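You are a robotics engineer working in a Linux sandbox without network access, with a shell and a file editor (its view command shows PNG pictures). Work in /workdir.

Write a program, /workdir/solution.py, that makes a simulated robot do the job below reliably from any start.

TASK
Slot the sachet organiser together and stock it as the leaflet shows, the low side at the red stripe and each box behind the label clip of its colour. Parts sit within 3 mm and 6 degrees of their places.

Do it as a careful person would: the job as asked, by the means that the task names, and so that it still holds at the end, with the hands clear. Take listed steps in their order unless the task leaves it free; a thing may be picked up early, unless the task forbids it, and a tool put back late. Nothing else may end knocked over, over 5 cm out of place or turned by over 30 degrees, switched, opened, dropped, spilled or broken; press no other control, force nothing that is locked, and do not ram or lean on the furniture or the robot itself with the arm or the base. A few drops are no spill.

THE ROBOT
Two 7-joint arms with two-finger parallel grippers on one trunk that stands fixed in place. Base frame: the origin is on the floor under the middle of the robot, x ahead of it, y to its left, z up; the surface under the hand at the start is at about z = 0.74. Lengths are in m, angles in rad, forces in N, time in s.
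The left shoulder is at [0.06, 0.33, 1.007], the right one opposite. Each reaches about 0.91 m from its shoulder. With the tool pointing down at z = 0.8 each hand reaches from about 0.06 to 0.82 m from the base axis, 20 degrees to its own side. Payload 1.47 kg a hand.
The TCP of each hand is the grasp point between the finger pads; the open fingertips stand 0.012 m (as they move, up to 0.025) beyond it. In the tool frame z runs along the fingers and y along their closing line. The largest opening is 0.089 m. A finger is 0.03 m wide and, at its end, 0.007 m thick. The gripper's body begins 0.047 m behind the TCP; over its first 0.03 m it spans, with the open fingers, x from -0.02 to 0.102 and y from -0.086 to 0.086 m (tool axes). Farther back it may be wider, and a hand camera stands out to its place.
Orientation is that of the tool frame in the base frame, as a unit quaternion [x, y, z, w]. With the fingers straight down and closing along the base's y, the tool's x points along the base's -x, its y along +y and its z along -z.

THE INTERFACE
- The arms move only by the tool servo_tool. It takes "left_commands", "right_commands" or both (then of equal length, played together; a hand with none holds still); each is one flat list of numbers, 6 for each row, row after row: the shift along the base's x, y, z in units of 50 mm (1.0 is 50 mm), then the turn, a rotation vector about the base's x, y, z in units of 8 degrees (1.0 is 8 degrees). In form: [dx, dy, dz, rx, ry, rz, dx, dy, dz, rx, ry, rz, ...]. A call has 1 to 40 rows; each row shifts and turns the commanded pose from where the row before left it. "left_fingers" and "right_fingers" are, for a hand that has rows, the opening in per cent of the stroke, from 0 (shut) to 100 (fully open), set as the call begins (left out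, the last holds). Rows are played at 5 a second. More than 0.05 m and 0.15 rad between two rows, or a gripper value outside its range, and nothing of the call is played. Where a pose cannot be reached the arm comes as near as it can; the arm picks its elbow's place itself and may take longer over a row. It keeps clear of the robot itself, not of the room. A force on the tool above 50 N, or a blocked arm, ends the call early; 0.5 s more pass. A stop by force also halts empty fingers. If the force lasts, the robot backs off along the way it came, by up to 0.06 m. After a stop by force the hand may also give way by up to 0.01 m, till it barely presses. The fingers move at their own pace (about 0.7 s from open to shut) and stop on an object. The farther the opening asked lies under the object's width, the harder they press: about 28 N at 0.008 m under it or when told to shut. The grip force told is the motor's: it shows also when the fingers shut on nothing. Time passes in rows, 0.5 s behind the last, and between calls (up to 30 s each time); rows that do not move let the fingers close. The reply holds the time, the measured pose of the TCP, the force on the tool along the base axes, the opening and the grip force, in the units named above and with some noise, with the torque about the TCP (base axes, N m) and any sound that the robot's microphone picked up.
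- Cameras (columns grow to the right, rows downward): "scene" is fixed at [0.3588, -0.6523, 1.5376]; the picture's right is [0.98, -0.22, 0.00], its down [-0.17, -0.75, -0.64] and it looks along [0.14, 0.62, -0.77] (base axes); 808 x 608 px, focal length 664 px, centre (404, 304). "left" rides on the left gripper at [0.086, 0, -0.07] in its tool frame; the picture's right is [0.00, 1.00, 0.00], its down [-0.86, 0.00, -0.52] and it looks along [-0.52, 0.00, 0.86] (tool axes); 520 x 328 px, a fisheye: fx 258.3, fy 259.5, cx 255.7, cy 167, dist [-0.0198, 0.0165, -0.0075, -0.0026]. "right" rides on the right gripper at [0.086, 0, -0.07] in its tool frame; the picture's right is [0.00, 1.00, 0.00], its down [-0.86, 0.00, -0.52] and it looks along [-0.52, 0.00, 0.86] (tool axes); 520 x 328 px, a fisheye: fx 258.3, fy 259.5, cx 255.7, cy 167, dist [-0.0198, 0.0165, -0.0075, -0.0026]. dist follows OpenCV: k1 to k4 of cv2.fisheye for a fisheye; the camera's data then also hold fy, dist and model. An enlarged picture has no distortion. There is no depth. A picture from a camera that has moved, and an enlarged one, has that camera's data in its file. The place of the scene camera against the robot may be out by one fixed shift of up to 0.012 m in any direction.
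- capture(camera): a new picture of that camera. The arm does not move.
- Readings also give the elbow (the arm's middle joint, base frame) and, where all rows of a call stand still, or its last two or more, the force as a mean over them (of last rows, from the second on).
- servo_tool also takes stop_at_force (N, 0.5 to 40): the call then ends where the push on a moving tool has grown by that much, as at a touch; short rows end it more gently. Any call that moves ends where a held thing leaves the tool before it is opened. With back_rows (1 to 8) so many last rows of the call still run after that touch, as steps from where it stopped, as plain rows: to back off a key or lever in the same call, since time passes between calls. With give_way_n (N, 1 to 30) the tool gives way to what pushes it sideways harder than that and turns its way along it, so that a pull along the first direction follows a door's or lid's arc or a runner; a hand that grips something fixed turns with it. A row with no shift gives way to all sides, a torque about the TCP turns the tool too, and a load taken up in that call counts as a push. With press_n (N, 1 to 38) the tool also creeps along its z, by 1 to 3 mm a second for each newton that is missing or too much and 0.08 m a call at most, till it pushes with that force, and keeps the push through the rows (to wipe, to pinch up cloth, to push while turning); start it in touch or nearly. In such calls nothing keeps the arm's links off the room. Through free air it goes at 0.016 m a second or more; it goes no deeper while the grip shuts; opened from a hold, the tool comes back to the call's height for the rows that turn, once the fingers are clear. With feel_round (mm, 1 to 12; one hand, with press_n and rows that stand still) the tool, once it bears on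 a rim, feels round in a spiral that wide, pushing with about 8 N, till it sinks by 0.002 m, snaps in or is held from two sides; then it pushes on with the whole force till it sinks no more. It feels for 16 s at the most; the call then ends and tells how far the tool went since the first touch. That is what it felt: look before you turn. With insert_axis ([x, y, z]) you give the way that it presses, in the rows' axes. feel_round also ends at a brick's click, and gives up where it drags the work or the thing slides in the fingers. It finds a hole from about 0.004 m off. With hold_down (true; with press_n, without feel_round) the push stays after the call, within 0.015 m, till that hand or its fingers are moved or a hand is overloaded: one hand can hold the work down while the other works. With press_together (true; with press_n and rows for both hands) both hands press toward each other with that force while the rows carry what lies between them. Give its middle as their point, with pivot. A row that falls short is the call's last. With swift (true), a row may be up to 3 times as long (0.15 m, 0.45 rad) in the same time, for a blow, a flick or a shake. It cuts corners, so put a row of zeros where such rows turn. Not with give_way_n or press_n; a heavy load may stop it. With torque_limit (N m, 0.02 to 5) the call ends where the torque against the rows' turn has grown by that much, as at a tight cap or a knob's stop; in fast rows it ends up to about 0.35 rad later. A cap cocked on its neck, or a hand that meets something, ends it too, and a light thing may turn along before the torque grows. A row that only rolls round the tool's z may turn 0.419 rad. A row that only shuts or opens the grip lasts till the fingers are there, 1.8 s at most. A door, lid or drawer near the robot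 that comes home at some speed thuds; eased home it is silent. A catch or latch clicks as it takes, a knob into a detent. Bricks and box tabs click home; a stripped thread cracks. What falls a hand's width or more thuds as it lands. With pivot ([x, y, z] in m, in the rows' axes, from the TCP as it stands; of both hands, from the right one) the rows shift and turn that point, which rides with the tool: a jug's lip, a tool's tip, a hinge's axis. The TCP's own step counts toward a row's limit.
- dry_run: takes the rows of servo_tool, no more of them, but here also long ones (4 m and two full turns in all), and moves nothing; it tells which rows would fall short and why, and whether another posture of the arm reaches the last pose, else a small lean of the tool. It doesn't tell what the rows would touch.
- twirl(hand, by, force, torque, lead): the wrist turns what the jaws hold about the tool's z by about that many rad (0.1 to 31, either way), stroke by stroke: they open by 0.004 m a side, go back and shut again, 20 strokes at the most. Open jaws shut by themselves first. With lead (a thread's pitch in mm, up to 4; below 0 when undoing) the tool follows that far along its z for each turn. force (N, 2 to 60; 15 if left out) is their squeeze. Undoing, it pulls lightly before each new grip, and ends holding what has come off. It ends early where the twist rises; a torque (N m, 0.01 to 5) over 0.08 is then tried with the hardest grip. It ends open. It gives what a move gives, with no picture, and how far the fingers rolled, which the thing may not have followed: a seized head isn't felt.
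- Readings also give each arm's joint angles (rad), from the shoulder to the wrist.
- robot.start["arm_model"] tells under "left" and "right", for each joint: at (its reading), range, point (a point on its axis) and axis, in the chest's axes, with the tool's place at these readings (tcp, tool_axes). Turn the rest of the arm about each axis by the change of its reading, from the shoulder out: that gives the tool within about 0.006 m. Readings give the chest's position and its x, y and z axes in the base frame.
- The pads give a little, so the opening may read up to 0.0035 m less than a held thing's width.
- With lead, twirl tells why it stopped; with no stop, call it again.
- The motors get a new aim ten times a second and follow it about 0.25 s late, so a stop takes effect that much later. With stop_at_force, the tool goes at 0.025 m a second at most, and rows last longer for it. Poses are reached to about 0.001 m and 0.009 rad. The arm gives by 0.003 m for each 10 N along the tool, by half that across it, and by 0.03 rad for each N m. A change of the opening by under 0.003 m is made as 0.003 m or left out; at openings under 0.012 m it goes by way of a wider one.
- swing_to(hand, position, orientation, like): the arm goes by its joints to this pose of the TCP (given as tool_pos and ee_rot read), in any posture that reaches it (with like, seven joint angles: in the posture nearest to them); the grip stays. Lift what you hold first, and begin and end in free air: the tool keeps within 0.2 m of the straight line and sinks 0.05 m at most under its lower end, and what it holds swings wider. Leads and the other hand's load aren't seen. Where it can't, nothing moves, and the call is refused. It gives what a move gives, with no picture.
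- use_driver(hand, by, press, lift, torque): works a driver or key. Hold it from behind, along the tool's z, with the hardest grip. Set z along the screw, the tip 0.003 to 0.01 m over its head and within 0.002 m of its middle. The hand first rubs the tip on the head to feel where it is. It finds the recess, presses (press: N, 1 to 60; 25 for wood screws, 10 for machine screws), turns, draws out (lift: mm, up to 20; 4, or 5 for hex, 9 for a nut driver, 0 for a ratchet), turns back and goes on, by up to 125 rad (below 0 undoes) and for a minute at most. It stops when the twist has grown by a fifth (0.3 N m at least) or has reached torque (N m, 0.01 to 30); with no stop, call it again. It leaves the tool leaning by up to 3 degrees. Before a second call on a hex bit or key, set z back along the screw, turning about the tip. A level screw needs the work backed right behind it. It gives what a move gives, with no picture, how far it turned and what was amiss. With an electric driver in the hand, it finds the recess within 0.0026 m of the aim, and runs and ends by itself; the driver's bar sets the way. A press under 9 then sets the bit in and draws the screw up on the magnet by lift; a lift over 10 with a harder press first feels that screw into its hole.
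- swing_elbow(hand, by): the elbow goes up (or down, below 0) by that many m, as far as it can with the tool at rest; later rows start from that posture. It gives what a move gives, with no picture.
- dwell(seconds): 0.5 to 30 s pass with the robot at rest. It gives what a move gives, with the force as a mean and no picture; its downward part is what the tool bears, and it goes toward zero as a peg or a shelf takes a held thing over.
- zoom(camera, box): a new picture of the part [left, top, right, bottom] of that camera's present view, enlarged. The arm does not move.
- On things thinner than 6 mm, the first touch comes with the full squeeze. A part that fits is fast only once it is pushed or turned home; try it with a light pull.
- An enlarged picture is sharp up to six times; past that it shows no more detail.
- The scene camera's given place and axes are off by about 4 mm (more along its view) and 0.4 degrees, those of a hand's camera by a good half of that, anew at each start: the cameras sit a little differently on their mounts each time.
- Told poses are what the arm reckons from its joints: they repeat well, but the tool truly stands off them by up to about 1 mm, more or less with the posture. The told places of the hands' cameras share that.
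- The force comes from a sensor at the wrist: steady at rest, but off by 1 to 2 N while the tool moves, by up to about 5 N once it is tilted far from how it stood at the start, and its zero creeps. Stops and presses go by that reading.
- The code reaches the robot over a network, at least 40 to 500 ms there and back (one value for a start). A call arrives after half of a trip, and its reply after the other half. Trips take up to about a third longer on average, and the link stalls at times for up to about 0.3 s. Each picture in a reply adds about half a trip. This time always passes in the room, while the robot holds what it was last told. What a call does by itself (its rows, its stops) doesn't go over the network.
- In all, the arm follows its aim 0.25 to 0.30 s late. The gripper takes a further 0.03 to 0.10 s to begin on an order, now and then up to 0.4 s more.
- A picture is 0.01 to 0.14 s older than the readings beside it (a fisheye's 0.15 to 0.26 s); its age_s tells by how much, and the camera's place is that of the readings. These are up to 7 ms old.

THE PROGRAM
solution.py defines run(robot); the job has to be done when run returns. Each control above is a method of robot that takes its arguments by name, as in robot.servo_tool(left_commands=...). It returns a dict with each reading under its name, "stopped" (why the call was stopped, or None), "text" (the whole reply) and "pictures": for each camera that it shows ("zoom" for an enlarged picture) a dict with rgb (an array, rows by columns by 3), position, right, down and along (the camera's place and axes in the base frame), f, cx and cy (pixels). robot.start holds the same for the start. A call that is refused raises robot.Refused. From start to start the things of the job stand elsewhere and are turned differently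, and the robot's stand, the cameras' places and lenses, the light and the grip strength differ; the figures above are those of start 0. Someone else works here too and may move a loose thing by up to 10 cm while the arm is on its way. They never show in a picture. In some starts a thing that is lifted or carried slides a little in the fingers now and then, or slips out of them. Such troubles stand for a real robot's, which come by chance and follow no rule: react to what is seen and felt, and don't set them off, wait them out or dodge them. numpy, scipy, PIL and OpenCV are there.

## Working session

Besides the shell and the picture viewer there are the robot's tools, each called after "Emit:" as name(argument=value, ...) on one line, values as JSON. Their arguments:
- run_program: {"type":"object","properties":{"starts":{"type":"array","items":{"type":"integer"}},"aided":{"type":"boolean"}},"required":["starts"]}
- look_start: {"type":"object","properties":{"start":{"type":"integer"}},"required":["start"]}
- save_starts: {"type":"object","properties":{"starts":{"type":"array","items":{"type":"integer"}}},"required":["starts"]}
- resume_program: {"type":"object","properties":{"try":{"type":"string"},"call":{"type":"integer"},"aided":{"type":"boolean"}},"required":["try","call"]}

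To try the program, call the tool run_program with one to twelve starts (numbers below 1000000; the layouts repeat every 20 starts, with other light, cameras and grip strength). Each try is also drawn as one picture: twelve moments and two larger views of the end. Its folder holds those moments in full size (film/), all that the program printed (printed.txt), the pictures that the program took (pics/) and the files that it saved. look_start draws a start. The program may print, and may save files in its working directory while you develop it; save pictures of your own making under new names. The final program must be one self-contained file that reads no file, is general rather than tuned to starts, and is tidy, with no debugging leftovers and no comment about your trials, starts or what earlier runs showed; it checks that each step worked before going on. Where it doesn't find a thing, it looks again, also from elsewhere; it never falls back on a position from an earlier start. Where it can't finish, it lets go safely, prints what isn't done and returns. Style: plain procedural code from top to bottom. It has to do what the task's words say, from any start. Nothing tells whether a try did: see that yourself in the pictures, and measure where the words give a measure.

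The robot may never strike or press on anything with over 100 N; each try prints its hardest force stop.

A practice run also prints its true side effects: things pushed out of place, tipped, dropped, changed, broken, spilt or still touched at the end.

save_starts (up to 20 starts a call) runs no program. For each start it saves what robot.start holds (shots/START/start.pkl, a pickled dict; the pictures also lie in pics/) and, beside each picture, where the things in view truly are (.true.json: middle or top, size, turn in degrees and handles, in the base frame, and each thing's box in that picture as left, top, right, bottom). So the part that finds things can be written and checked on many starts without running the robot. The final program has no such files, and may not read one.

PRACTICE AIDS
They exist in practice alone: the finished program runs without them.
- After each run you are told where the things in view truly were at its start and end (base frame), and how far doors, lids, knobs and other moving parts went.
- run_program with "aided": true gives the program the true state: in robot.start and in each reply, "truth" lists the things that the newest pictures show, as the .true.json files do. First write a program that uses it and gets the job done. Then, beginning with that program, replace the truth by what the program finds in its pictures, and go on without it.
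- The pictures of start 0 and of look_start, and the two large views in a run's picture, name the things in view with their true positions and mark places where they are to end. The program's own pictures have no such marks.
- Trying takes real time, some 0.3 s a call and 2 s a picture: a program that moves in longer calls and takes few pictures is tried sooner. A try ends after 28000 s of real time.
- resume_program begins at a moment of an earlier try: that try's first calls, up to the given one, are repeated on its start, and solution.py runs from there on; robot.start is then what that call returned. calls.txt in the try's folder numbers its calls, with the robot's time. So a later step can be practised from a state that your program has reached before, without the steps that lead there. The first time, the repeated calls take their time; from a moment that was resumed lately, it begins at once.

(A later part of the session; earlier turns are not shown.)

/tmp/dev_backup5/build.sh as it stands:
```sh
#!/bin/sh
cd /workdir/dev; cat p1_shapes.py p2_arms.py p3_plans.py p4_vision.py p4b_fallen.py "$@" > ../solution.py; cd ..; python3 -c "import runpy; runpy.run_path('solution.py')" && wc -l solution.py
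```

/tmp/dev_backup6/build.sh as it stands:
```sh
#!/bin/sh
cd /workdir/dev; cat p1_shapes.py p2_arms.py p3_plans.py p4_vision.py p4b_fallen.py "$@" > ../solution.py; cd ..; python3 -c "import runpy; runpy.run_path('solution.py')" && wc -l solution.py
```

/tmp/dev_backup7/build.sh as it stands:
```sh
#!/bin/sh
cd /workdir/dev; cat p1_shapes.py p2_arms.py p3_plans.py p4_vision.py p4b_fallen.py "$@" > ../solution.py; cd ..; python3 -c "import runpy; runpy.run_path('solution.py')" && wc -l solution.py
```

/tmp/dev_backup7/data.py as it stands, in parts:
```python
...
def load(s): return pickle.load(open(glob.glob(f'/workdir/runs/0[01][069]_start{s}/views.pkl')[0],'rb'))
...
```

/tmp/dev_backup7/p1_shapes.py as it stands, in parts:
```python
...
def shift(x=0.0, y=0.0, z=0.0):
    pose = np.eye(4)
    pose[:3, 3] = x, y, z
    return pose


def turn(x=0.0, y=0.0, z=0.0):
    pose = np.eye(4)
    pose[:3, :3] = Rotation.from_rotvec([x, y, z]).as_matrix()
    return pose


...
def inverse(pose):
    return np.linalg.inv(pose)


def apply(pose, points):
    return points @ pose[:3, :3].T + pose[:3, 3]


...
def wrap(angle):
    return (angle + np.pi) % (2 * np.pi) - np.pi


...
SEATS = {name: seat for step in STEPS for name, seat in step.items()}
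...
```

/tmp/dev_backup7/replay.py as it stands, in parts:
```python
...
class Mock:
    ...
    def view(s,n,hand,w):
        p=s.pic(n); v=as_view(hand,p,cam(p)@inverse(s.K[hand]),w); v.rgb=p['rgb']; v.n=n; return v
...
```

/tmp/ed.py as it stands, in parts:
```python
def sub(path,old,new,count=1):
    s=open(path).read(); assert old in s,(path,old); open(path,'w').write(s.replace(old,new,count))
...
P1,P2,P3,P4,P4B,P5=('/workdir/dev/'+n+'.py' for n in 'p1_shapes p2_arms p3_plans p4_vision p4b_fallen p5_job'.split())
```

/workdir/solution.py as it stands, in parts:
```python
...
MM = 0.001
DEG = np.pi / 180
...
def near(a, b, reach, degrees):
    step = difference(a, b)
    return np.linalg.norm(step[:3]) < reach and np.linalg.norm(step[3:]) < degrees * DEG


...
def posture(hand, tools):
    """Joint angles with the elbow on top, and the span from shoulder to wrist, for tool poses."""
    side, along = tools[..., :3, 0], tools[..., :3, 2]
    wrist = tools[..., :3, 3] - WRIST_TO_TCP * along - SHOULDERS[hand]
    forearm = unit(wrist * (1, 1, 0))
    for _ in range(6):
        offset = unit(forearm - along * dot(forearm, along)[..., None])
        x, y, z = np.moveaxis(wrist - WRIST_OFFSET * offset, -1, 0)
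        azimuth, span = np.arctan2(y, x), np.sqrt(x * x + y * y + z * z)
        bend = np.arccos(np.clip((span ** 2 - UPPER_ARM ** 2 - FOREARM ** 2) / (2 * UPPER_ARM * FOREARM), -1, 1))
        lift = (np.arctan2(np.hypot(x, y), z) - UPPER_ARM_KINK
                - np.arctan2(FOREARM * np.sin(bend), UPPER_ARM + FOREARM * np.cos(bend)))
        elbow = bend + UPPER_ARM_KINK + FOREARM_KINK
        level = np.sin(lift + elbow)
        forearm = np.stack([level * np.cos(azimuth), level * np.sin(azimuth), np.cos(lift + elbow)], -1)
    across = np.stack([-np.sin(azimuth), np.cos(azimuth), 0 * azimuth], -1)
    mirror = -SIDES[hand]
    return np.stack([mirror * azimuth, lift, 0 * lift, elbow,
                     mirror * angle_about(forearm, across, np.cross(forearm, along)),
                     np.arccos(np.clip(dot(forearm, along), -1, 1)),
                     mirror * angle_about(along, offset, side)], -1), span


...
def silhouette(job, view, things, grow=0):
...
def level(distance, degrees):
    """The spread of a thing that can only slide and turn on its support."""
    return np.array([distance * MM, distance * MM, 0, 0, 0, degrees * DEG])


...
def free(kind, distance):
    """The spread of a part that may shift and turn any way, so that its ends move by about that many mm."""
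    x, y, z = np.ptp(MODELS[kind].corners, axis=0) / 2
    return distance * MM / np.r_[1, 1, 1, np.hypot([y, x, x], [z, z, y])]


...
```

```bash
cd /workdir; cat dev/p4_vision.py dev/p4b_fallen.py
```

```text
# ---------------------------------------------------------------- pictures

AHEAD = (106, 154, 406, 156)
WIDE = (96, 163, 416, 165)


def as_view(hand, picture, tool, opening):
    told = np.eye(4)
    told[:3] = np.column_stack([picture[key] for key in ("right", "down", "along", "position")])
    smooth = cv2.GaussianBlur(picture["rgb"].astype(np.float32), (0, 0), 0.9)
    slopes = [cv2.Sobel(smooth, -1, dx, 1 - dx) / 8 for dx in (1, 0)]
    grain = np.median(np.linalg.norm(slopes[0], axis=2))
    faint = 3 * grain + 0.015 * cv2.blur(smooth.mean(2), (9, 9))
    steep = np.linalg.norm(slopes, axis=(0, 3)) > faint
    return SimpleNamespace(
        hand=hand, told=told, f=picture["f"], centre=np.array([picture["cx"], picture["cy"]]) - 0.5,
        smooth=smooth, slopes=slopes, faint=faint, striped=cv2.blur(np.float32(steep), (11, 11)) > 0.6, masks={},
        gripper=SimpleNamespace(pose=tool, model=gripper_model(round(opening / MM))), opening=opening)


def take_view(job, hand, box=AHEAD):
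    picture = job.robot.zoom(camera=hand, box=list(box))["pictures"]["zoom"]
    return as_view(hand, picture, tool_pose(job, hand), opening_of(job, hand))


def camera_of(job, view):
    return view.told @ job.mounts[view.hand]


def project(job, view, points):
    local = apply(inverse(camera_of(job, view)), points)
    return view.centre + view.f * local[..., :2] / np.maximum(local[..., 2:], 5 * MM)


def sample(image, pixels):
    return cv2.remap(image, pixels.astype(np.float32), None, cv2.INTER_LINEAR)


def in_sight(job, view, points, things):
    """Which points lie inside the picture with neither a thing nor the gripper before them."""
    eye, pixels = camera_of(job, view)[:3, 3], project(job, view, points)
    seen = np.all((pixels > 3) & (pixels < np.array(view.faint.shape[::-1]) - 4), 1)
    for thing in things:
        local, planes = inverse(thing.pose), thing.model.pieces
        start, middle = apply(local, eye), thing.model.corners.mean(0)
        rays = apply(local, points) - start
        behind = seen & (np.linalg.norm(np.cross(unit(rays), middle - start), axis=1) < thing.model.radius)
        outside = (planes[..., :3] @ start + planes[..., 3])[..., None] + (-MM if thing is view.gripper else 0.1 * MM)
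        rate = planes[..., :3] @ rays[behind].T + 1e-12
        enter = np.where(rate < 0, -outside / rate, -np.inf).max(1)
        leave = np.where(rate > 0, -outside / rate, np.inf).min(1)
        seen[behind] = ~np.any((enter > 0) & (enter < np.minimum(leave, 1)), 0)
    return seen


def silhouette(job, view, things, grow=0):
    mask = np.zeros(view.faint.shape, np.uint8)
    for thing in things:
        for corners in apply(thing.pose, thing.model.corners).reshape(-1, 8, 3):
            if apply(inverse(camera_of(job, view)), corners)[:, 2].min() > 5 * MM:
                cv2.fillConvexPoly(mask, cv2.convexHull(project(job, view, corners).round().astype(np.int32)), 1)
    return cv2.dilate(mask, np.ones((2 * grow + 1,) * 2, np.uint8)) > 0


# ---------------------------------------------------------------- finding things by colour

# Ranges of hue (degrees), with the saturation that belongs to a patch and the one that makes it sure.
COLOURS = {"pink": (-50, 1, 0.1, 0.25), "red": (1, 24, 0.22, 0.42), "brown": (24, 57, 0.17, 0.22),
           "wood": (47, 68, 0.25, 0.3), "yellow": (64, 100, 0.35, 0.55), "green": (108, 160, 0.12, 0.32),
           "blue": (-145, -95, 0.12, 0.3)}
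TABLE_TINT = np.array([0.05, 0.14])
CELL = 2.5 * MM
GRID = np.stack(np.meshgrid(np.arange(0.12, 1.0, CELL), np.arange(-0.85, 0.85, CELL)), -1)


def colour_ratios(view):
    return -np.diff(np.log(view.smooth + 4), axis=2)


def colour_cast(views):
    """The tint of a camera, judged from the table that fills most of these views."""
    return np.median([colour_ratios(view)[view.smooth[..., 0] > np.median(view.smooth[..., 0])][:10 ** 5]
                      for view in views], (0, 1)) - TABLE_TINT


def colour_mask(job, view, colour):
    a, b = np.moveaxis(colour_ratios(view) - job.casts[view.hand], 2, 0)
    if colour == "grey":
        return (np.abs(a) < 0.12) & (b > -0.25) & (b < 0.04)
    low, high, pale, sure = COLOURS[colour]
    hue = np.arctan2(b, a) / DEG
    depth = np.hypot(a, b) * (hue > low) * (hue <= high) * (view.smooth.max(2) > 18)
    labels = cv2.connectedComponents(cv2.morphologyEx(np.uint8(depth > pale), cv2.MORPH_CLOSE, np.ones((5, 5))))[1]
    return np.isin(labels, labels[cv2.erode(np.uint8(depth > sure), np.ones((3, 3))) > 0])


def evidence(job, view, colour, known, sachets):
    """The pixels that show the colour, and all that could: not hidden, nor on the stripes of any sachets."""
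    if colour not in view.masks:
        view.masks[colour] = colour_mask(job, view, colour)
    free = ~silhouette(job, view, [view.gripper, *known], 1)
    return np.dstack([free & view.masks[colour], free & (view.masks[colour] | ~(view.striped & sachets))])


def footprints(job, views, colour, heights, known, sachets=False):
    """For each cell of the table, how much of the colour the views show over it at each of the heights."""
    counts = np.zeros((len(heights), *GRID.shape))
    for view in views:
        layers = np.float32(evidence(job, view, colour, known, sachets))
        for count, height in zip(counts, heights):
            count += sample(layers, project(job, view, np.insert(GRID, 2, TABLE + height, 2)))
    return (counts[..., 0] / np.maximum(counts[..., 1], 1)).astype(np.float32)


def best_places(maps, size, yaws):
    """The poses at which rectangles best cover the colour of their maps, given as (map, middle, sides)."""
    half = int(np.hypot(*size) / 2 / CELL) + 9
    cells = np.stack(np.meshgrid(*[np.arange(-half, half + 1) * CELL] * 2), -1)
    scores = np.zeros((len(yaws), *GRID.shape[:2]), np.float32)
    for cover, middle, sides in maps:
        solid = cv2.morphologyEx(cover, cv2.MORPH_CLOSE, np.ones((int(min(*sides, 0.04) / CELL) | 1,) * 2))
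        for score, yaw in zip(scores, yaws):
            beyond = (np.abs(cells @ turn(z=yaw)[:2, :2] - middle) - np.array(sides) / 2).max(2)
            inner, ring = np.clip(0.5 - beyond / CELL, 0, 1), (beyond > CELL) & (beyond < 6 * CELL)
            score += cv2.filter2D(solid, -1, inner / inner.sum() - ring / ring.sum()) / len(maps)
    best, places = scores.max(0), []
    enough = max(0.6 * best.max(), 0.08)
    while len(places) < 3 and best.max() > enough:
        row, column = np.unravel_index(best.argmax(), best.shape)
        places.append(shift(*GRID[row, column], TABLE) @ turn(z=yaws[scores[:, row, column].argmax()]))
        best[np.linalg.norm(GRID - GRID[row, column], axis=2) < max(size) / 2] = 0
    return places


# ---------------------------------------------------------------- fitting models to edges

def edge_profiles(job, view, members, others, reach):
    """For the members' visible edge points: the picture's edges along each normal, within the reach."""
    points = np.concatenate([apply(thing.pose, thing.model.points) for thing in members])
    directions = np.concatenate([thing.model.directions @ thing.pose[:3, :3].T for thing in members])
    seen = in_sight(job, view, points, members + others + [view.gripper] * (members[0].kind != "pads"))
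    points, directions = points[seen], directions[seen]
    if len(points) < 4:
        return None
    pixels = project(job, view, points)
    rates = np.stack([project(job, view, points + 1e-4 * axis) - pixels for axis in np.eye(3)], 2) / 1e-4
    along = np.einsum("nij,nj->ni", rates, directions)
    tangents = unit(along)
    normals = tangents[:, ::-1] * (1, -1)
    pull = np.einsum("ni,nij->nj", normals, rates)
    scale = np.linalg.norm(pull, axis=1)
    half = int(min(reach * scale.max(), 120)) + 3
    line = pixels[:, None] + normals[:, None] * np.arange(-half, half + 1)[:, None]
    slopes = np.mean([[sample(slope, line + side * tangents[:, None]) for slope in view.slopes]
                      for side in (-1.5, 0, 1.5)], 0)
    across, lengthwise = (np.linalg.norm(np.einsum("inmc,ni->nmc", slopes, way), axis=2)
                          for way in (normals, tangents))
    before, after = np.roll(across, 1, 1), np.roll(across, -1, 1)
    strength = np.maximum(across - lengthwise, 0) ** 2 * (across > before) * (across >= after)
    strength = strength / (strength + sample(view.faint, line) ** 2 + 1e-6)
    vertex = np.clip((after - before) / np.maximum(4 * across - 2 * before - 2 * after, 1e-6), -0.5, 0.5)
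    return SimpleNamespace(view=view, points=points, pull=pull, scale=scale, strength=strength,
                           offsets=np.arange(-half, half + 1) + vertex, weight=np.linalg.norm(along, axis=1) / scale)


def motion(profile, frame):
    """How many pixels each edge point moves along its normal for a nudge in the given frame."""
    lever = np.cross(profile.points - frame[:3, 3], profile.pull)
    return np.hstack([profile.pull @ frame[:3, :3], lever @ frame[:3, :3]])


def best_nudge(profiles, frame, spread, radius):
    """Tries all nudges within the spread, a millimetre or so apart, for the one that lies on most edges."""
    steps = np.repeat([1.2 * MM, min(1.2 * MM / radius, 4 * DEG)], 3)
    trials = np.array(list(product(*[np.arange(-n, n + 1) for n in (spread / steps).astype(int)]))) * steps
    scores = -0.01 * (np.sum((trials / (spread + 1e-9)) ** 2, 1))
    total = sum(profile.weight.sum() for profile in profiles)
    stride = int(total / 500) + 1
    for profile in profiles:
        width = 2 * int(0.6 * MM * np.median(profile.scale) + 0.5) + 1
        near = cv2.blur(cv2.dilate(profile.strength, np.ones((1, width))), (3, 1))
        near[:, [0, -1]] = 0
        for row, rate, weight in zip(near[::stride], motion(profile, frame)[::stride], profile.weight[::stride]):
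            scores += row.take((trials @ rate + len(row) / 2).astype(int), mode="clip") * weight * stride / total
    return trials[scores.argmax()]


def matches(profile, expected, tolerance):
    """The offset of the best edge near the expected one for each point, and a weight for it."""
    pixels = np.maximum(tolerance * profile.scale, 1.0)[:, None]
    merit = profile.strength * np.exp(-0.5 * ((profile.offsets - expected[:, None]) / pixels) ** 2)
    best = np.arange(len(merit)), merit.argmax(1)
    return profile.offsets[best], merit[best] * profile.weight


def settle(profiles, rates, prior, expected=None):
    """Least squares on the nearest edges: the nudge, and the share of edges that bear out its worst shift."""
    expected = expected or [np.zeros(len(rate)) for rate in rates]
    scaled = np.vstack(rates) * prior
    for tolerance in np.array([1, 1, 0.7, 0.7, 0.5, 0.5, 0.4, 0.4]) * MM:
        offsets, weights = np.hstack([matches(*pair, tolerance) for pair in zip(profiles, expected)])
        step = prior * np.linalg.solve((scaled.T * weights) @ scaled + 4 * np.eye(len(prior)),
                                       scaled.T @ (weights * offsets))
        expected = [rate @ step for rate in rates]
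    telling = scaled[:, :3][:, prior[:3] >= prior[:3].max()] ** 2
    whole = np.hstack([profile.weight for profile in profiles])
    return step, np.min((weights @ telling) / (whole @ telling + 1e-9))


def fit(job, views, members, others, spread, frame=None):
    """The move within the spread that lays the members on the views' edges, and how well they lie there."""
    frame = members[0].pose if frame is None else frame
    radius = max(np.linalg.norm(apply(inverse(frame) @ m.pose, m.model.corners), axis=1).max() for m in members)
    change, support = np.eye(4), 0.0
    for reach in (np.linalg.norm(spread[:3]) + radius * spread[3:].max(), 3 * MM, 2 * MM):
        moved = [placed(member, change @ member.pose) for member in members]
        profiles = [p for p in (edge_profiles(job, view, moved, others, reach) for view in views) if p]
        if not profiles:
            return change, 0.0
        here = change @ frame
        if reach > 3 * MM:
            step = best_nudge(profiles, here, spread, radius)
        else:
            step, support = settle(profiles, [motion(profile, here) for profile in profiles], spread)
        change = here @ nudge(step) @ inverse(frame)
    return change, support


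def level(distance, degrees):
    """The spread of a thing that can only slide and turn on its support."""
    return np.array([distance * MM, distance * MM, 0, 0, 0, degrees * DEG])


def fit_seams(job, views, box, others):
    """How well white seams stand out in the views when a standing box is slid onto them, and its pose there."""
    height, rows = BOXES[box.kind][1:]
    seams = np.array(list(product(np.linspace(-25, 25, 26), np.linspace(-16.5, 16.5, rows), [height]))) * MM
    steps = np.array(list(product(range(-10, 11), range(-10, 11), [0], [0], [0], range(-4, 5)))) * level(0.6, 2)
    poses, contrasts = box.pose @ nudges(steps), []
    for view in views:
        seen = seams[in_sight(job, view, apply(box.pose, seams), [view.gripper, *others])]
        if len(seen):
            points = [np.insert(seen + (0, y * MM / (rows - 1), 0), 3, 1, 1) for y in (0, -16.5, 16.5)]
            on, *off = (sample(view.smooth.min(2), project(job, view, row @ poses[:, :3].swapaxes(1, 2)))
                        for row in points)
            contrasts.append(np.tanh(2 * (on - np.mean(off, 0)) / (on + 10)))
    scores = np.hstack([np.zeros((len(poses), 1)), *contrasts]).mean(1)
    return max(scores.max(), 0) ** 2, poses[scores.argmax()]


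def calibrate(job, hand, views, base):
    """Finds how a hand's camera really sits from its views of the base and of its own finger pads."""
    prior = np.array([8 * MM, 8 * MM, 0, 0, 0, 3 * DEG] + [3 * MM] * 3 + [0.05 * DEG] * 3)
    sights = []
    for view in views:
        pads = SimpleNamespace(kind="pads", pose=view.gripper.pose, model=pads_model(view.opening))
        for thing, spread in ((base, [10, 10, 4, 0, 0, 3 * DEG / MM]), (pads, [5, 5, 5, 0, 0, 0])):
            change = fit(job, [view], [thing], [], np.array(spread) * MM)[0]
            sights.append((view, thing, difference(thing.pose, change @ thing.pose)))
    for reach in (14 * MM, 2 * MM):
        profiles, rates, expected = [], [], []
        for view, thing, offset in sights:
            profile = edge_profiles(job, view, [thing], [], reach)
            if profile:
                own = motion(profile, thing.pose)
                profiles.append(profile)
                rates.append(np.hstack([own * (thing is base), -motion(profile, camera_of(job, view))]))
                expected.append(own @ offset * (reach > 2 * MM))
        step, support = settle(profiles, rates, prior, expected)
        base.pose, job.mounts[hand] = base.pose @ nudge(step[:6]), job.mounts[hand] @ nudge(step[6:])
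    return support


# ---------------------------------------------------------------- knowing where things are

NOWHERE = shift(9, 0, TABLE)
SURE = 0.3
BOARDS = ("base", "rail rack", "wall rack")

# In shade pink can pass for red, and red or yellow for brown, but not the other way round.
PLAINEST_FIRST = ("blue", "green", "yellow", "pink", "red", "brown")


def all_things():
    things = [new_thing(name, name, NOWHERE) for name in BOARDS]
    things += [new_thing(name, kind, NOWHERE @ place, rack) for rack in RACKS for name, kind, place in RACKS[rack]]
    for colour in PLAINEST_FIRST:
        things.append(new_thing(f"{colour} box", "tall box" if colour in BACK_ROW else "short box", NOWHERE))
    things += [new_thing(f"{colour} clip", "clip", NOWHERE) for colour in PLAINEST_FIRST]
    return {thing.name: thing for thing in things}


def colour_of(thing):
    return "grey" if thing.kind == "base" else "wood" if thing.kind in RACKS else thing.name.split()[0]


def colour_share(job, views, thing, others):
    """How much of the thing's outline in the views is filled with its colour; plates have none to go by."""
    if thing.kind in PLATES:
        return 1.0
    hits, pixels = sum(evidence(job, view, colour_of(thing), others, thing.kind in BOXES)
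                       [silhouette(job, view, [thing])].sum(0) for view in views)
    return hits / (pixels + 20)


def guesses(job, views, thing, others):
    """The poses on the table at which the views show something of the thing's colour and size."""
    *size, height = np.ptp(thing.model.corners, axis=0)
    if thing.kind == "base":
        grey, red = (footprints(job, views, colour, [height], others)[0] for colour in ("grey", "red"))
        return best_places([(grey, (0, 0), size), (red, (0, -0.075), (0.2, 0.006))], size, np.arange(0, 360, 4) * DEG)
    if thing.kind in RACKS:
        cover = footprints(job, views, "wood", [height], others)[0]
        return [place @ turn(z=yaw) @ shift(y=y * MM) for yaw in np.arange(4) * np.pi / 2 for y in (0, -30, 30)
                for place in best_places([(cover, (0, 0), size)], size, np.arange(0, 180, 6) * DEG)]
    low, high = footprints(job, views, colour_of(thing), [2 * MM, 0.8 * height], others, thing.kind in BOXES)
    maps = [(low, (0, 0), size), (np.minimum(low, high), (0, 0), size)]
    return [place @ turn(z=yaw * DEG) for yaw in ((0,) if thing.kind == "clip" else (0, 45, 90, 135))
            for place in best_places(maps, size, np.arange(0, 180, 10) * DEG)]


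def try_pose(job, views, members, others, pose):
    """Fits a thing with its load from the given pose on: how sure the result is, and its pose."""
    start = pose @ inverse(members[0].pose)
    moved = [placed(member, start @ member.pose) for member in members]
    spread = level(18, 9) if members[0].kind in BOARDS else level(14, 23)
    change, support = fit(job, views, moved, others, spread, shift(*pose[:3, 3]) @ turn(z=heading(pose)))
    for member in moved:
        member.pose = change @ member.pose
    return support * min(colour_share(job, views, moved[0], others + moved[1:]) / 0.7, 1), moved[0].pose


def stands(thing):
    return thing.kind not in PLATES and thing.pose[2, 2] > 0.99 and thing.pose[2, 3] < TABLE + 3 * MM


def standing_pose(job, views, thing):
    """The pose that fits the views best if the thing has at most been pushed about, and how sure it is."""
    members = [thing, *load_of(job, thing.name)]
    others = all_but(job, members)
    best = try_pose(job, views, members, others, thing.pose)
    if best[0] < SURE + 0.2 and stands(thing):
        tries = [try_pose(job, views, members, others, pose) for pose in guesses(job, views, thing, others)]
        best = surest([best, *(find for find in tries if find[0] > 1.25 * best[0])])
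    return best


def surest(finds):
    return max(finds, key=lambda find: find[0])


def relocate(job, thing, pose):
    for part in load_of(job, thing.name):
        part.pose = pose @ inverse(thing.pose) @ part.pose
    thing.pose = pose


def locate(job, views, thing):
    """Looks for a thing where it was, and else anywhere in the views; tells whether it was found."""
    merit, pose = standing_pose(job, views, thing)
    found = merit > (SURE - 0.1 if near(thing.pose, pose, 5 * MM, 5) else SURE)
    if found:
        relocate(job, thing, pose)
    return found


# ---------------------------------------------------------------- finding a part that may lie any way up

WAYS = 8
FLIPS = nudges(np.pi * np.eye(6)[3:])

# The rounds of the search: the blur in pixels, and how many poses take part.
SCHEDULE = ((10, 3000), (7, 1500), (5, 700), (3, 300), (2, 150), (1.2, 80))

# Shapes with the edges that tell which way up a part lies.
OUTLINES = {"clip": slotted_clip_model(), **{kind: box_model(*sizes[:2], 2) for kind, sizes in BOXES.items()}}


def free(kind, distance):
    """The spread of a part that may shift and turn any way, so that its ends move by about that many mm."""
    x, y, z = np.ptp(MODELS[kind].corners, axis=0) / 2
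    return distance * MM / np.r_[1, 1, 1, np.hypot([y, x, x], [z, z, y])]


def strange_edges(job, view, known):
    """For each direction, how far each pixel is from such an edge that no known thing accounts for."""
    dx, dy = (slope / view.faint[..., None] for slope in view.slopes)
    edges = cv2.Canny(np.int16(100 * dx), np.int16(100 * dy), 70, 140, L2gradient=True) > 0
    doubled = np.arctan2(-2 * dot(dx, dy), dot(dy, dy) - dot(dx, dx))
    points = np.concatenate([apply(thing.pose, thing.model.points) for thing in known])
    columns, rows = project(job, view, points[in_sight(job, view, points, known)]).round().astype(int).T
    explained = np.zeros(edges.shape, np.uint8)
    explained[rows, columns] = 1
    edges &= (cv2.dilate(explained, np.ones((5, 5))) == 0) & ~silhouette(job, view, [view.gripper], 2)
    return np.array([cv2.distanceTransform(np.uint8(~edges | (np.abs(wrap(doubled - way)) > 35 * DEG)), cv2.DIST_L2, 3)
                     for way in np.arange(WAYS) * 2 * np.pi / WAYS])


def score_maps(edges, colour, blur):
    """How much each pixel speaks for an edge of each direction, beyond what is usual round it."""
    maps = np.exp(-0.5 * (edges / blur) ** 2)
    maps = np.array([layer - cv2.blur(layer, (int(8 * blur) + 15,) * 2) for layer in maps])
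    maps += 0.3 * np.exp(-0.5 * (np.clip(colour - 3, 0, 99) / (blur + 3)) ** 2)
    maps[:, [0, -1]] = maps[:, :, [0, -1]] = 0
    return maps


def scores_of(job, views, maps, points, directions, poses):
    """How well edge points lie on the views' maps in each of many poses."""
    scores = np.zeros(len(poses))
    for view, layers in zip(views, maps):
        local = np.float32(inverse(camera_of(job, view)) @ poses)[:, :3].transpose(1, 0, 2)
        x, y, z = local[..., :3] @ np.float32(points.T) + local[..., 3:]
        dx, dy, dz = local[..., :3] @ np.float32(directions.T)
        way = np.rint(np.arctan2(dy * z - y * dz, dx * z - x * dz) * np.float32(WAYS / np.pi)).astype(np.int32) % WAYS
        row, column = (np.clip(view.f * offset / z + np.float32(centre + 0.5), 0, size - 1).astype(np.int32)
                       for offset, centre, size in zip((y, x), view.centre[::-1], layers.shape[1:]))
        scores += layers[way, row, column].mean(1)
    return scores / len(views)


def lowest(poses, corners):
    return (poses[:, 2, :3] @ corners.T).min(1) + poses[:, 2, 3]


def random_poses(rng, part, spread, count):
    """Poses of a part's middle round its last place: at rest or tilted, on the table, on a board or higher up."""
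    tilts = rng.normal(size=(count, 6)) * rng.choice([0, 0.2, 0.6], (count, 1)) * (0, 0, 0, 1, 1, 0)
    spins = rng.normal(size=(count, 6)) * (0, 0, 0, 0, 0, 9)
    poses = nudges(spins) @ nudges(tilts) @ rng.choice(rests(part.kind), count)
    poses[:, :2, 3] = middle_pose(part)[:2, 3] + rng.normal(size=(count, 2)) * spread
    floors = np.choose(rng.integers(3, size=count), [0, BASE_TOP * MM, rng.uniform(0, 0.1, count)])
    poses[:, 2, 3] += TABLE + floors - lowest(poses, part.model.corners - middle_of(part.kind))
    return poses


def namesakes(job, part):
    return [thing for thing in all_but(job, [part]) if colour_of(thing) == colour_of(part)]


def colour_gaps(job, view, part):
    """How far each pixel is from the part's colour."""
    if part.kind in PLATES:
        return np.full(view.faint.shape, 99)
    own = evidence(job, view, colour_of(part), namesakes(job, part), False)[..., 0]
    return cv2.distanceTransform(np.uint8(~own), cv2.DIST_L2, 3)


def likely_poses(job, views, part, spread):
    """Lets the best of many random poses climb to the views' edges, from coarse to fine; gives scores and poses."""
    rng, place, middle = np.random.default_rng(len(views)), middle_pose(part), middle_of(part.kind)
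    clues = [(strange_edges(job, view, all_but(job, [part])), colour_gaps(job, view, part)) for view in views]
    boards = [job.things[name].model.hulls[0] @ inverse(job.things[name].pose) for name in BOARDS]
    shape = OUTLINES.get(part.kind, part.model)
    some = np.linspace(0, len(shape.points) - 1, 100).astype(int)
    points, directions = shape.points[some] - middle, shape.directions[some]

    def rate(poses):
        sunk = np.maximum(TABLE - MM - lowest(poses, shape.corners - middle), 0)
        sunk += np.maximum(shape.corners[:, 1].max() - 2 * MM - gaps(poses[:, :3, 3], boards).min(0), 0) * 3
        far = np.maximum(np.linalg.norm(poses[:, :2, 3] - place[:2, 3], axis=1) - 2.5 * spread, 0)
        return scores_of(job, views, maps, points, directions, poses) - 10 * sunk - 3 * far

    poses = np.array([place, *random_poses(rng, part, spread, 60000)])
    for blur, count in SCHEDULE:
        maps = [score_maps(*pair, blur) for pair in clues]
        poses = np.concatenate([poses, *[poses[:count // 6] @ flip for flip in FLIPS]])
        scores = np.concatenate([rate(batch) for batch in np.array_split(poses, len(poses) // 3000 + 1)])
        best = np.argsort(-scores)[:count]
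        poses, scores = poses[best], scores[best]
        for _ in range(20 + 6000 // count):
            steps = rng.normal(size=(count, 6)) * rng.choice([0.2, 0.6], (count, 1)) * free(part.kind, blur)
            trials = poses @ nudges(steps)
            rated = rate(trials)
            poses[rated > scores], scores = trials[rated > scores], np.maximum(rated, scores)
        poses, scores = poses[np.argsort(-scores)], np.sort(scores)[::-1]
    return [(scores[i], poses[i]) for i in range(count) if not any(near(poses[i], a, 4 * MM, 10) for a in poses[:i])]


def fallen_pose(job, views, part, spread):
    """The pose round the part's last place that fits the views best, and how sure it is."""
    known, finds = all_but(job, [part]), []
    for name in open_seats(job, STEPS[-2] | STEPS[-1]) if part.kind in BOXES else ():
        merit, pose = fit_seams(job, views, placed(part, goals_for(job, name)[0]), known)
        finds.append((2 * merit * (merit > SURE), pose))
    for score, pose in likely_poses(job, views, part, spread)[:8]:
        trial = placed(part, pose @ shift(*-middle_of(part.kind)))
        trial.model = OUTLINES["clip"] if part.kind == "clip" else part.model
        change, support = fit(job, views, [trial], known, free(part.kind, 2.4), pose)
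        trial.pose = change @ trial.pose
        seen = np.mean([in_sight(job, view, apply(trial.pose, trial.model.points), [trial, *known]) for view in views])
        merit = score + (support - SURE) * seen + 0.15 * (part.kind in PLATES)
        finds.append((merit * min(colour_share(job, views, trial, namesakes(job, part)) / 0.2, 1), trial.pose))
    return surest(finds)
```

```bash
cd /workdir; export OMP_NUM_THREADS=1; sh dev/build.sh p5_job.py; cat > /tmp/lint.py <<'EOF'
import ast,re,builtins
src=open('/workdir/solution.py').read(); tree=ast.parse(src)
print('long',[i+1 for i,l in enumerate(src.split('\n')) if len(l)>120])
top=set()
for n in tree.body:
    if isinstance(n,ast.FunctionDef): 
        if n.name in top: print('dup',n.name)
        top.add(n.name)
    elif isinstance(n,ast.Assign):
        for t in n.targets:
            top|={x.id for x in ast.walk(t) if isinstance(x,ast.Name)}
    elif isinstance(n,(ast.Import,ast.ImportFrom)): top|={a.asname or a.name for a in n.names}
loads={x.id for x in ast.walk(tree) if isinstance(x,ast.Name) and isinstance(x.ctx,ast.Load)}
print('unused top',top-loads)
for f in tree.body:
    if isinstance(f,ast.FunctionDef):
        st={x.id for x in ast.walk(f) if isinstance(x,ast.Name) and isinstance(x.ctx,ast.Store)}|{a.arg for x in ast.walk(f) if isinstance(x,ast.arguments) for a in x.args+x.kwonlyargs+([x.vararg] if x.vararg else [])+([x.kwarg] if x.kwarg else [])}|{x.name for x in ast.walk(f) if isinstance(x,(ast.FunctionDef,ast.ExceptHandler)) and x is not f and x.name}
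        ld={x.id for x in ast.walk(f) if isinstance(x,ast.Name) and isinstance(x.ctx,ast.Load)}
        if st-ld-{'_'}: print('unused local',f.name,st-ld-{'_'})
        if ld-st-top-set(dir(builtins)): print('UNDEFINED',f.name,ld-st-top-set(dir(builtins)))
        if st&top: print('shadows',f.name,st&top)
EOF
python3 /tmp/lint.py; python3 - <<'EOF'
import glob,json
zs=set()
for f in glob.glob('/workdir/shots/*/pics/*scene.true.json'):
    d=json.load(open(f)); d=d if isinstance(d,list) else d.get('things',d)
    for t in d:
        if 'base' in t['name']: zs.add(t.get('centre',t.get('middle'))[2])
print(zs, len(glob.glob('/workdir/shots/*')))
EOF
```

```text
1797 solution.py
long []
unused top {'run'}
shadows posture {'level'}
shadows evidence {'free'}
unused local footprints {'count'}
unused local best_places {'score'}
shadows best_nudge {'near'}
shadows level {'distance'}
shadows free {'distance'}
{0.747} 22
```

```bash
cd /workdir; export OMP_NUM_THREADS=1; python3 - <<'EOF'
exec(open('/tmp/ed.py').read())
sub(P2,'''        level = np.sin(lift + elbow)
        forearm = np.stack([level * np.cos(azimuth), level * np.sin(azimuth), np.cos(lift + elbow)], -1)''','''        outward = np.sin(lift + elbow)
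        forearm = np.stack([outward * np.cos(azimuth), outward * np.sin(azimuth), np.cos(lift + elbow)], -1)''')
sub(P4,'''    free = ~silhouette(job, view, [view.gripper, *known], 1)
    return np.dstack([free & view.masks[colour], free & (view.masks[colour] | ~(view.striped & sachets))])''','''    clear = ~silhouette(job, view, [view.gripper, *known], 1)
    return np.dstack([clear & view.masks[colour], clear & (view.masks[colour] | ~(view.striped & sachets))])''')
sub(P4,'''        near = cv2.blur(cv2.dilate(profile.strength, np.ones((1, width))), (3, 1))
        near[:, [0, -1]] = 0
        for row, rate, weight in zip(near[::stride],''','''        broad = cv2.blur(cv2.dilate(profile.strength, np.ones((1, width))), (3, 1))
        broad[:, [0, -1]] = 0
        for row, rate, weight in zip(broad[::stride],''')
sub(P4,'''def level(distance, degrees):
    """The spread of a thing that can only slide and turn on its support."""
    return np.array([distance * MM, distance * MM, 0, 0, 0, degrees * DEG])''','''def level(mm, degrees):
    """The spread of a thing that can only slide and turn on its support."""
    return np.array([mm * MM, mm * MM, 0, 0, 0, degrees * DEG])''')
sub(P4B,'def free(kind, distance):','def free(kind, mm):')
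sub(P4B,'return distance * MM / np.r_','return mm * MM / np.r_')
EOF
sh dev/build.sh p5_job.py; python3 /tmp/lint.py; cp solution.py /tmp/clean_v2.py; md5sum solution.py
```

```text
1797 solution.py
long []
unused top {'run'}
unused local footprints {'count'}
unused local best_places {'score'}
916f8b48de34bbfb2e69f2d8a9ca0f30  solution.py
```

Emit:
run_program(starts=[313,332])

```text
start 313: the program ran to its end; ended at 1227 s after 457 calls; force stops 0; side effects: none; picture: runs/038_start313/film.png
truly, at the start (base frame, m): organiser base middle [0.384, 0.087, 0.747], turned -94.0 degrees; sloping wall middle [0.484, -0.133, 0.797], turned -93.0 degrees; sloping wall middle [0.482, -0.173, 0.797], turned -93.0 degrees; sloping wall middle [0.48, -0.213, 0.797], turned -93.0 degrees; sloping wall middle [0.478, -0.253, 0.797], turned -93.0 degrees; low rail middle [0.419, 0.448, 0.769], turned -108.0 degrees; medium rail middle [0.457, 0.436, 0.778], turned -108.0 degrees; tall rail middle [0.496, 0.424, 0.787], turned -108.0 degrees; green label clip middle [0.236, 0.186, 0.751], turned -96.0 degrees; green tea box middle [0.316, 0.289, 0.777], turned -84.0 degrees; red label clip middle [0.355, -0.086, 0.751], turned -127.0 degrees; spiced tea box middle [0.343, -0.246, 0.777], turned -64.0 degrees; pink label clip middle [0.26, 0.308, 0.751], turned 42.0 degrees; sweetener box middle [0.321, 0.378, 0.777], turned -79.0 degrees; brown label clip middle [0.225, 0.062, 0.751], turned -97.0 degrees; sugar box middle [0.391, -0.37, 0.796], turned 162.0 degrees
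truly, at the end (base frame, m): organiser base middle [0.384, 0.087, 0.747], turned -94.0 degrees; sloping wall middle [0.392, 0.193, 0.795], turned -94.0 degrees; sloping wall middle [0.387, 0.123, 0.795], turned -94.0 degrees; sloping wall middle [0.376, -0.019, 0.795], turned -94.0 degrees; sloping wall middle [0.382, 0.052, 0.795], turned -94.0 degrees; low rail middle [0.327, 0.092, 0.779], turned 86.0 degrees; medium rail middle [0.384, 0.087, 0.788], turned 86.0 degrees; tall rail middle [0.441, 0.083, 0.797], turned -94.0 degrees; green label clip middle [0.332, 0.163, 0.797], turned -94.0 degrees; green tea box middle [0.362, 0.16, 0.791], turned -95.0 degrees; red label clip middle [0.326, 0.091, 0.797], turned -94.0 degrees; spiced tea box middle [0.356, 0.089, 0.791], turned 86.0 degrees; pink label clip middle [0.321, 0.021, 0.797], turned 86.0 degrees; sweetener box middle [0.348, 0.018, 0.791], turned 86.0 degrees; brown label clip middle [0.389, 0.158, 0.815], turned -94.0 degrees; sugar box middle [0.417, 0.157, 0.81], turned -94.0 degrees
The organiser is slotted together and stocked.

start 332: the program ran to its end; ended at 1210 s after 492 calls; force stops 0; side effects: none; picture: runs/038_start332/film.png
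truly, at the start (base frame, m): organiser base middle [0.681, 0.03, 0.747], turned 74.0 degrees; sloping wall middle [0.6, -0.175, 0.797], turned -82.0 degrees; sloping wall middle [0.606, -0.214, 0.797], turned -82.0 degrees; sloping wall middle [0.611, -0.254, 0.797], turned -82.0 degrees; sloping wall middle [0.617, -0.293, 0.797], turned -82.0 degrees; low rail middle [0.639, 0.385, 0.769], turned -104.0 degrees; medium rail middle [0.678, 0.375, 0.778], turned -104.0 degrees; tall rail middle [0.716, 0.365, 0.787], turned -104.0 degrees; green label clip middle [0.428, -0.006, 0.751], turned -94.0 degrees; green tea box middle [0.445, 0.294, 0.777], turned 178.0 degrees; red label clip middle [0.497, -0.102, 0.751], turned -60.0 degrees; spiced tea box middle [0.468, -0.278, 0.777], turned -102.0 degrees; pink label clip middle [0.509, 0.296, 0.751], turned -121.0 degrees; sweetener box middle [0.472, 0.378, 0.777], turned 148.0 degrees; brown label clip middle [0.542, 0.059, 0.751], turned -91.0 degrees; sugar box middle [0.45, -0.409, 0.796], turned -150.0 degrees
truly, at the end (base frame, m): organiser base middle [0.681, 0.03, 0.747], turned 74.0 degrees; sloping wall middle [0.71, 0.133, 0.795], turned 74.0 degrees; sloping wall middle [0.691, 0.065, 0.795], turned 74.0 degrees; sloping wall middle [0.653, -0.072, 0.795], turned 74.0 degrees; sloping wall middle [0.672, -0.004, 0.795], turned 74.0 degrees; low rail middle [0.737, 0.016, 0.779], turned 74.0 degrees; medium rail middle [0.682, 0.031, 0.788], turned 74.0 degrees; tall rail middle [0.627, 0.046, 0.797], turned 74.0 degrees; green label clip middle [0.718, -0.052, 0.797], turned 74.0 degrees; green tea box middle [0.69, -0.045, 0.791], turned 76.0 degrees; red label clip middle [0.737, 0.016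, 0.797], turned 74.0 degrees; spiced tea box middle [0.71, 0.024, 0.791], turned -105.0 degrees; pink label clip middle [0.756, 0.085, 0.797], turned -106.0 degrees; sweetener box middle [0.73, 0.09, 0.791], turned -105.0 degrees; brown label clip middle [0.663, -0.037, 0.815], turned -105.0 degrees; sugar box middle [0.637, -0.03, 0.81], turned -105.0 degrees
The organiser is slotted together and stocked.
```

```bash
cd /workdir; ls runs/038_start313; cat > /tmp/chk.py <<'EOF'
import re,sys,numpy as np
exec(open('/workdir/dev/p1_shapes.py').read())
names={'green label clip':'green clip','red label clip':'red clip','pink label clip':'pink clip','brown label clip':'brown clip','green tea box':'green box','spiced tea box':'red box','sweetener box':'pink box','sugar box':'brown box'}
for line in sys.stdin:
    T=[(n.strip(),np.array(eval(p)),float(a)) for n,p,a in re.findall(r'([a-z ]+) middle (\[[^\]]*\]), turned (-?[\d.]+)',line)]
    if not T: continue
    _,bp,ba=T[0]; best=None
    rails=[a for n,p,a in T]
    # refine the base's heading within its rounding
    for da in np.linspace(-.5,.5,11):
        B=shift(bp[0],bp[1],0.74)@turn(z=(ba+da)*DEG); out=[]
        for n,p,a in T[1:]:
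            n=names.get(n,n); l=apply(inverse(B),p)
            if 'wall' in n: k=min((s for s in SEATS if 'slot' in s),key=lambda s:abs(SEATS[s][0,3]-l[0])); da_=wrap((a-ba)*DEG)/DEG; n=k
            else: da_=wrap(2*(a-ba)*DEG)/DEG/2
            out.append((n,(l[:2]-SEATS[n][:2,3])/MM,p[2],da_))
        c=sum((o[1]**2).sum() for o in out if 'box' not in o[0])
        if best is None or c<best[0]: best=(c,out)
    Z={'slot':.795,'low rail':.779,'medium rail':.788,'tall rail':.797,'brown clip':.815,'clip':.797,'brown box':.81,'box':.791}
    print(' '.join('%s %.1f/%.0f%s'%(n,np.linalg.norm(d),a,'' if abs(z-(Z.get(n) or next(v for k,v in Z.items() if k in n.split())))<.0005 else ' Z=%.3f'%z) for n,d,z,a in best[1]))
EOF
python3 /tmp/chk.py <<'EOF'
organiser base middle [0.384, 0.087, 0.747], turned -94.0 degrees; sloping wall middle [0.392, 0.193, 0.795], turned -94.0 degrees; sloping wall middle [0.387, 0.123, 0.795], turned -94.0 degrees; sloping wall middle [0.376, -0.019, 0.795], turned -94.0 degrees; sloping wall middle [0.382, 0.052, 0.795], turned -94.0 degrees; low rail middle [0.327, 0.092, 0.779], turned 86.0 degrees; medium rail middle [0.384, 0.087, 0.788], turned 86.0 degrees; tall rail middle [0.441, 0.083, 0.797], turned -94.0 degrees; green label clip middle [0.332, 0.163, 0.797], turned -94.0 degrees; green tea box middle [0.362, 0.16, 0.791], turned -95.0 degrees; red label clip middle [0.326, 0.091, 0.797], turned -94.0 degrees; spiced tea box middle [0.356, 0.089, 0.791], turned 86.0 degrees; pink label clip middle [0.321, 0.021, 0.797], turned 86.0 degrees; sweetener box middle [0.348, 0.018, 0.791], turned 86.0 degrees; brown label clip middle [0.389, 0.158, 0.815], turned -94.0 degrees; sugar box middle [0.417, 0.157, 0.81], turned -94.0 degrees
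organiser base middle [0.681, 0.03, 0.747], turned 74.0 degrees; sloping wall middle [0.71, 0.133, 0.795], turned 74.0 degrees; sloping wall middle [0.691, 0.065, 0.795], turned 74.0 degrees; sloping wall middle [0.653, -0.072, 0.795], turned 74.0 degrees; sloping wall middle [0.672, -0.004, 0.795], turned 74.0 degrees; low rail middle [0.737, 0.016, 0.779], turned 74.0 degrees; medium rail middle [0.682, 0.031, 0.788], turned 74.0 degrees; tall rail middle [0.627, 0.046, 0.797], turned 74.0 degrees; green label clip middle [0.718, -0.052, 0.797], turned 74.0 degrees; green tea box middle [0.69, -0.045, 0.791], turned 76.0 degrees; red label clip middle [0.737, 0.016, 0.797], turned 74.0 degrees; spiced tea box middle [0.71, 0.024, 0.791], turned -105.0 degrees; pink label clip middle [0.756, 0.085, 0.797], turned -106.0 degrees; sweetener box middle [0.73, 0.09, 0.791], turned -105.0 degrees; brown label clip middle [0.663, -0.037, 0.815], turned -105.0 degrees; sugar box middle [0.637, -0.03, 0.81], turned -105.0 degrees
EOF
cat /tmp/tl.py; ls runs/038_start313/pics | tail -4; ls runs/038_start332/pics | tail -4
```

```text
calls.txt
film
film.png
pics
printed.txt
solution.py
slot 1 0.3/0 slot 2 0.7/0 slot 4 0.3/0 slot 3 0.8/0 low rail 0.6/0 medium rail 0.0/0 tall rail 0.4/0 green clip 1.0/0 green box 1.0/-1 red clip 1.2/0 red box 0.5/0 pink clip 0.8/0 pink box 2.2/0 brown clip 0.5/0 brown box 1.6/0
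slot 4 0.7/0 slot 3 0.9/0 slot 1 0.8/0 slot 2 0.5/0 low rail 1.6/0 medium rail 1.4/0 tall rail 1.2/0 green clip 2.0/0 green box 1.2/2 red clip 1.6/0 red box 2.2/1 pink clip 2.1/0 pink box 2.7/1 brown clip 1.7/1 brown box 2.6/1
import sys,glob,cv2,numpy as np
r=sys.argv[1]; lo,hi=int(sys.argv[2]),int(sys.argv[3]); cols=int(sys.argv[4]) if len(sys.argv)>4 else 3
L=[l.split() for l in open(f'/workdir/runs/{r}/calls.txt') if l[0].isdigit()]
Z=[int(l[0]) for l in L if l[3]=='zoom']; F=sorted(glob.glob(f'/workdir/runs/{r}/pics/*_zoom.png'))
ims=[]
for c,f in zip(Z,F):
    if lo<=c<=hi:
        im=cv2.imread(f); w=1500//cols; im=cv2.resize(im,(w,int(im.shape[0]*w/im.shape[1])),interpolation=cv2.INTER_AREA); cv2.putText(im,str(c),(5,20),0,0.7,(0,255,255),2); ims.append(im)
h=max(i.shape[0] for i in ims); ims=[np.pad(i,((0,h-i.shape[0]),(0,0),(0,0))) for i in ims]
while len(ims)%cols: ims.append(0*ims[0])
cv2.imwrite('/workdir/pics/t.png',np.vstack([np.hstack(ims[i:i+cols]) for i in range(0,len(ims),cols)])); print(len(Z),len(F),len(ims))
509_zoom.json
509_zoom.png
511_zoom.json
511_zoom.png
543_zoom.json
543_zoom.png
545_zoom.json
545_zoom.png
```

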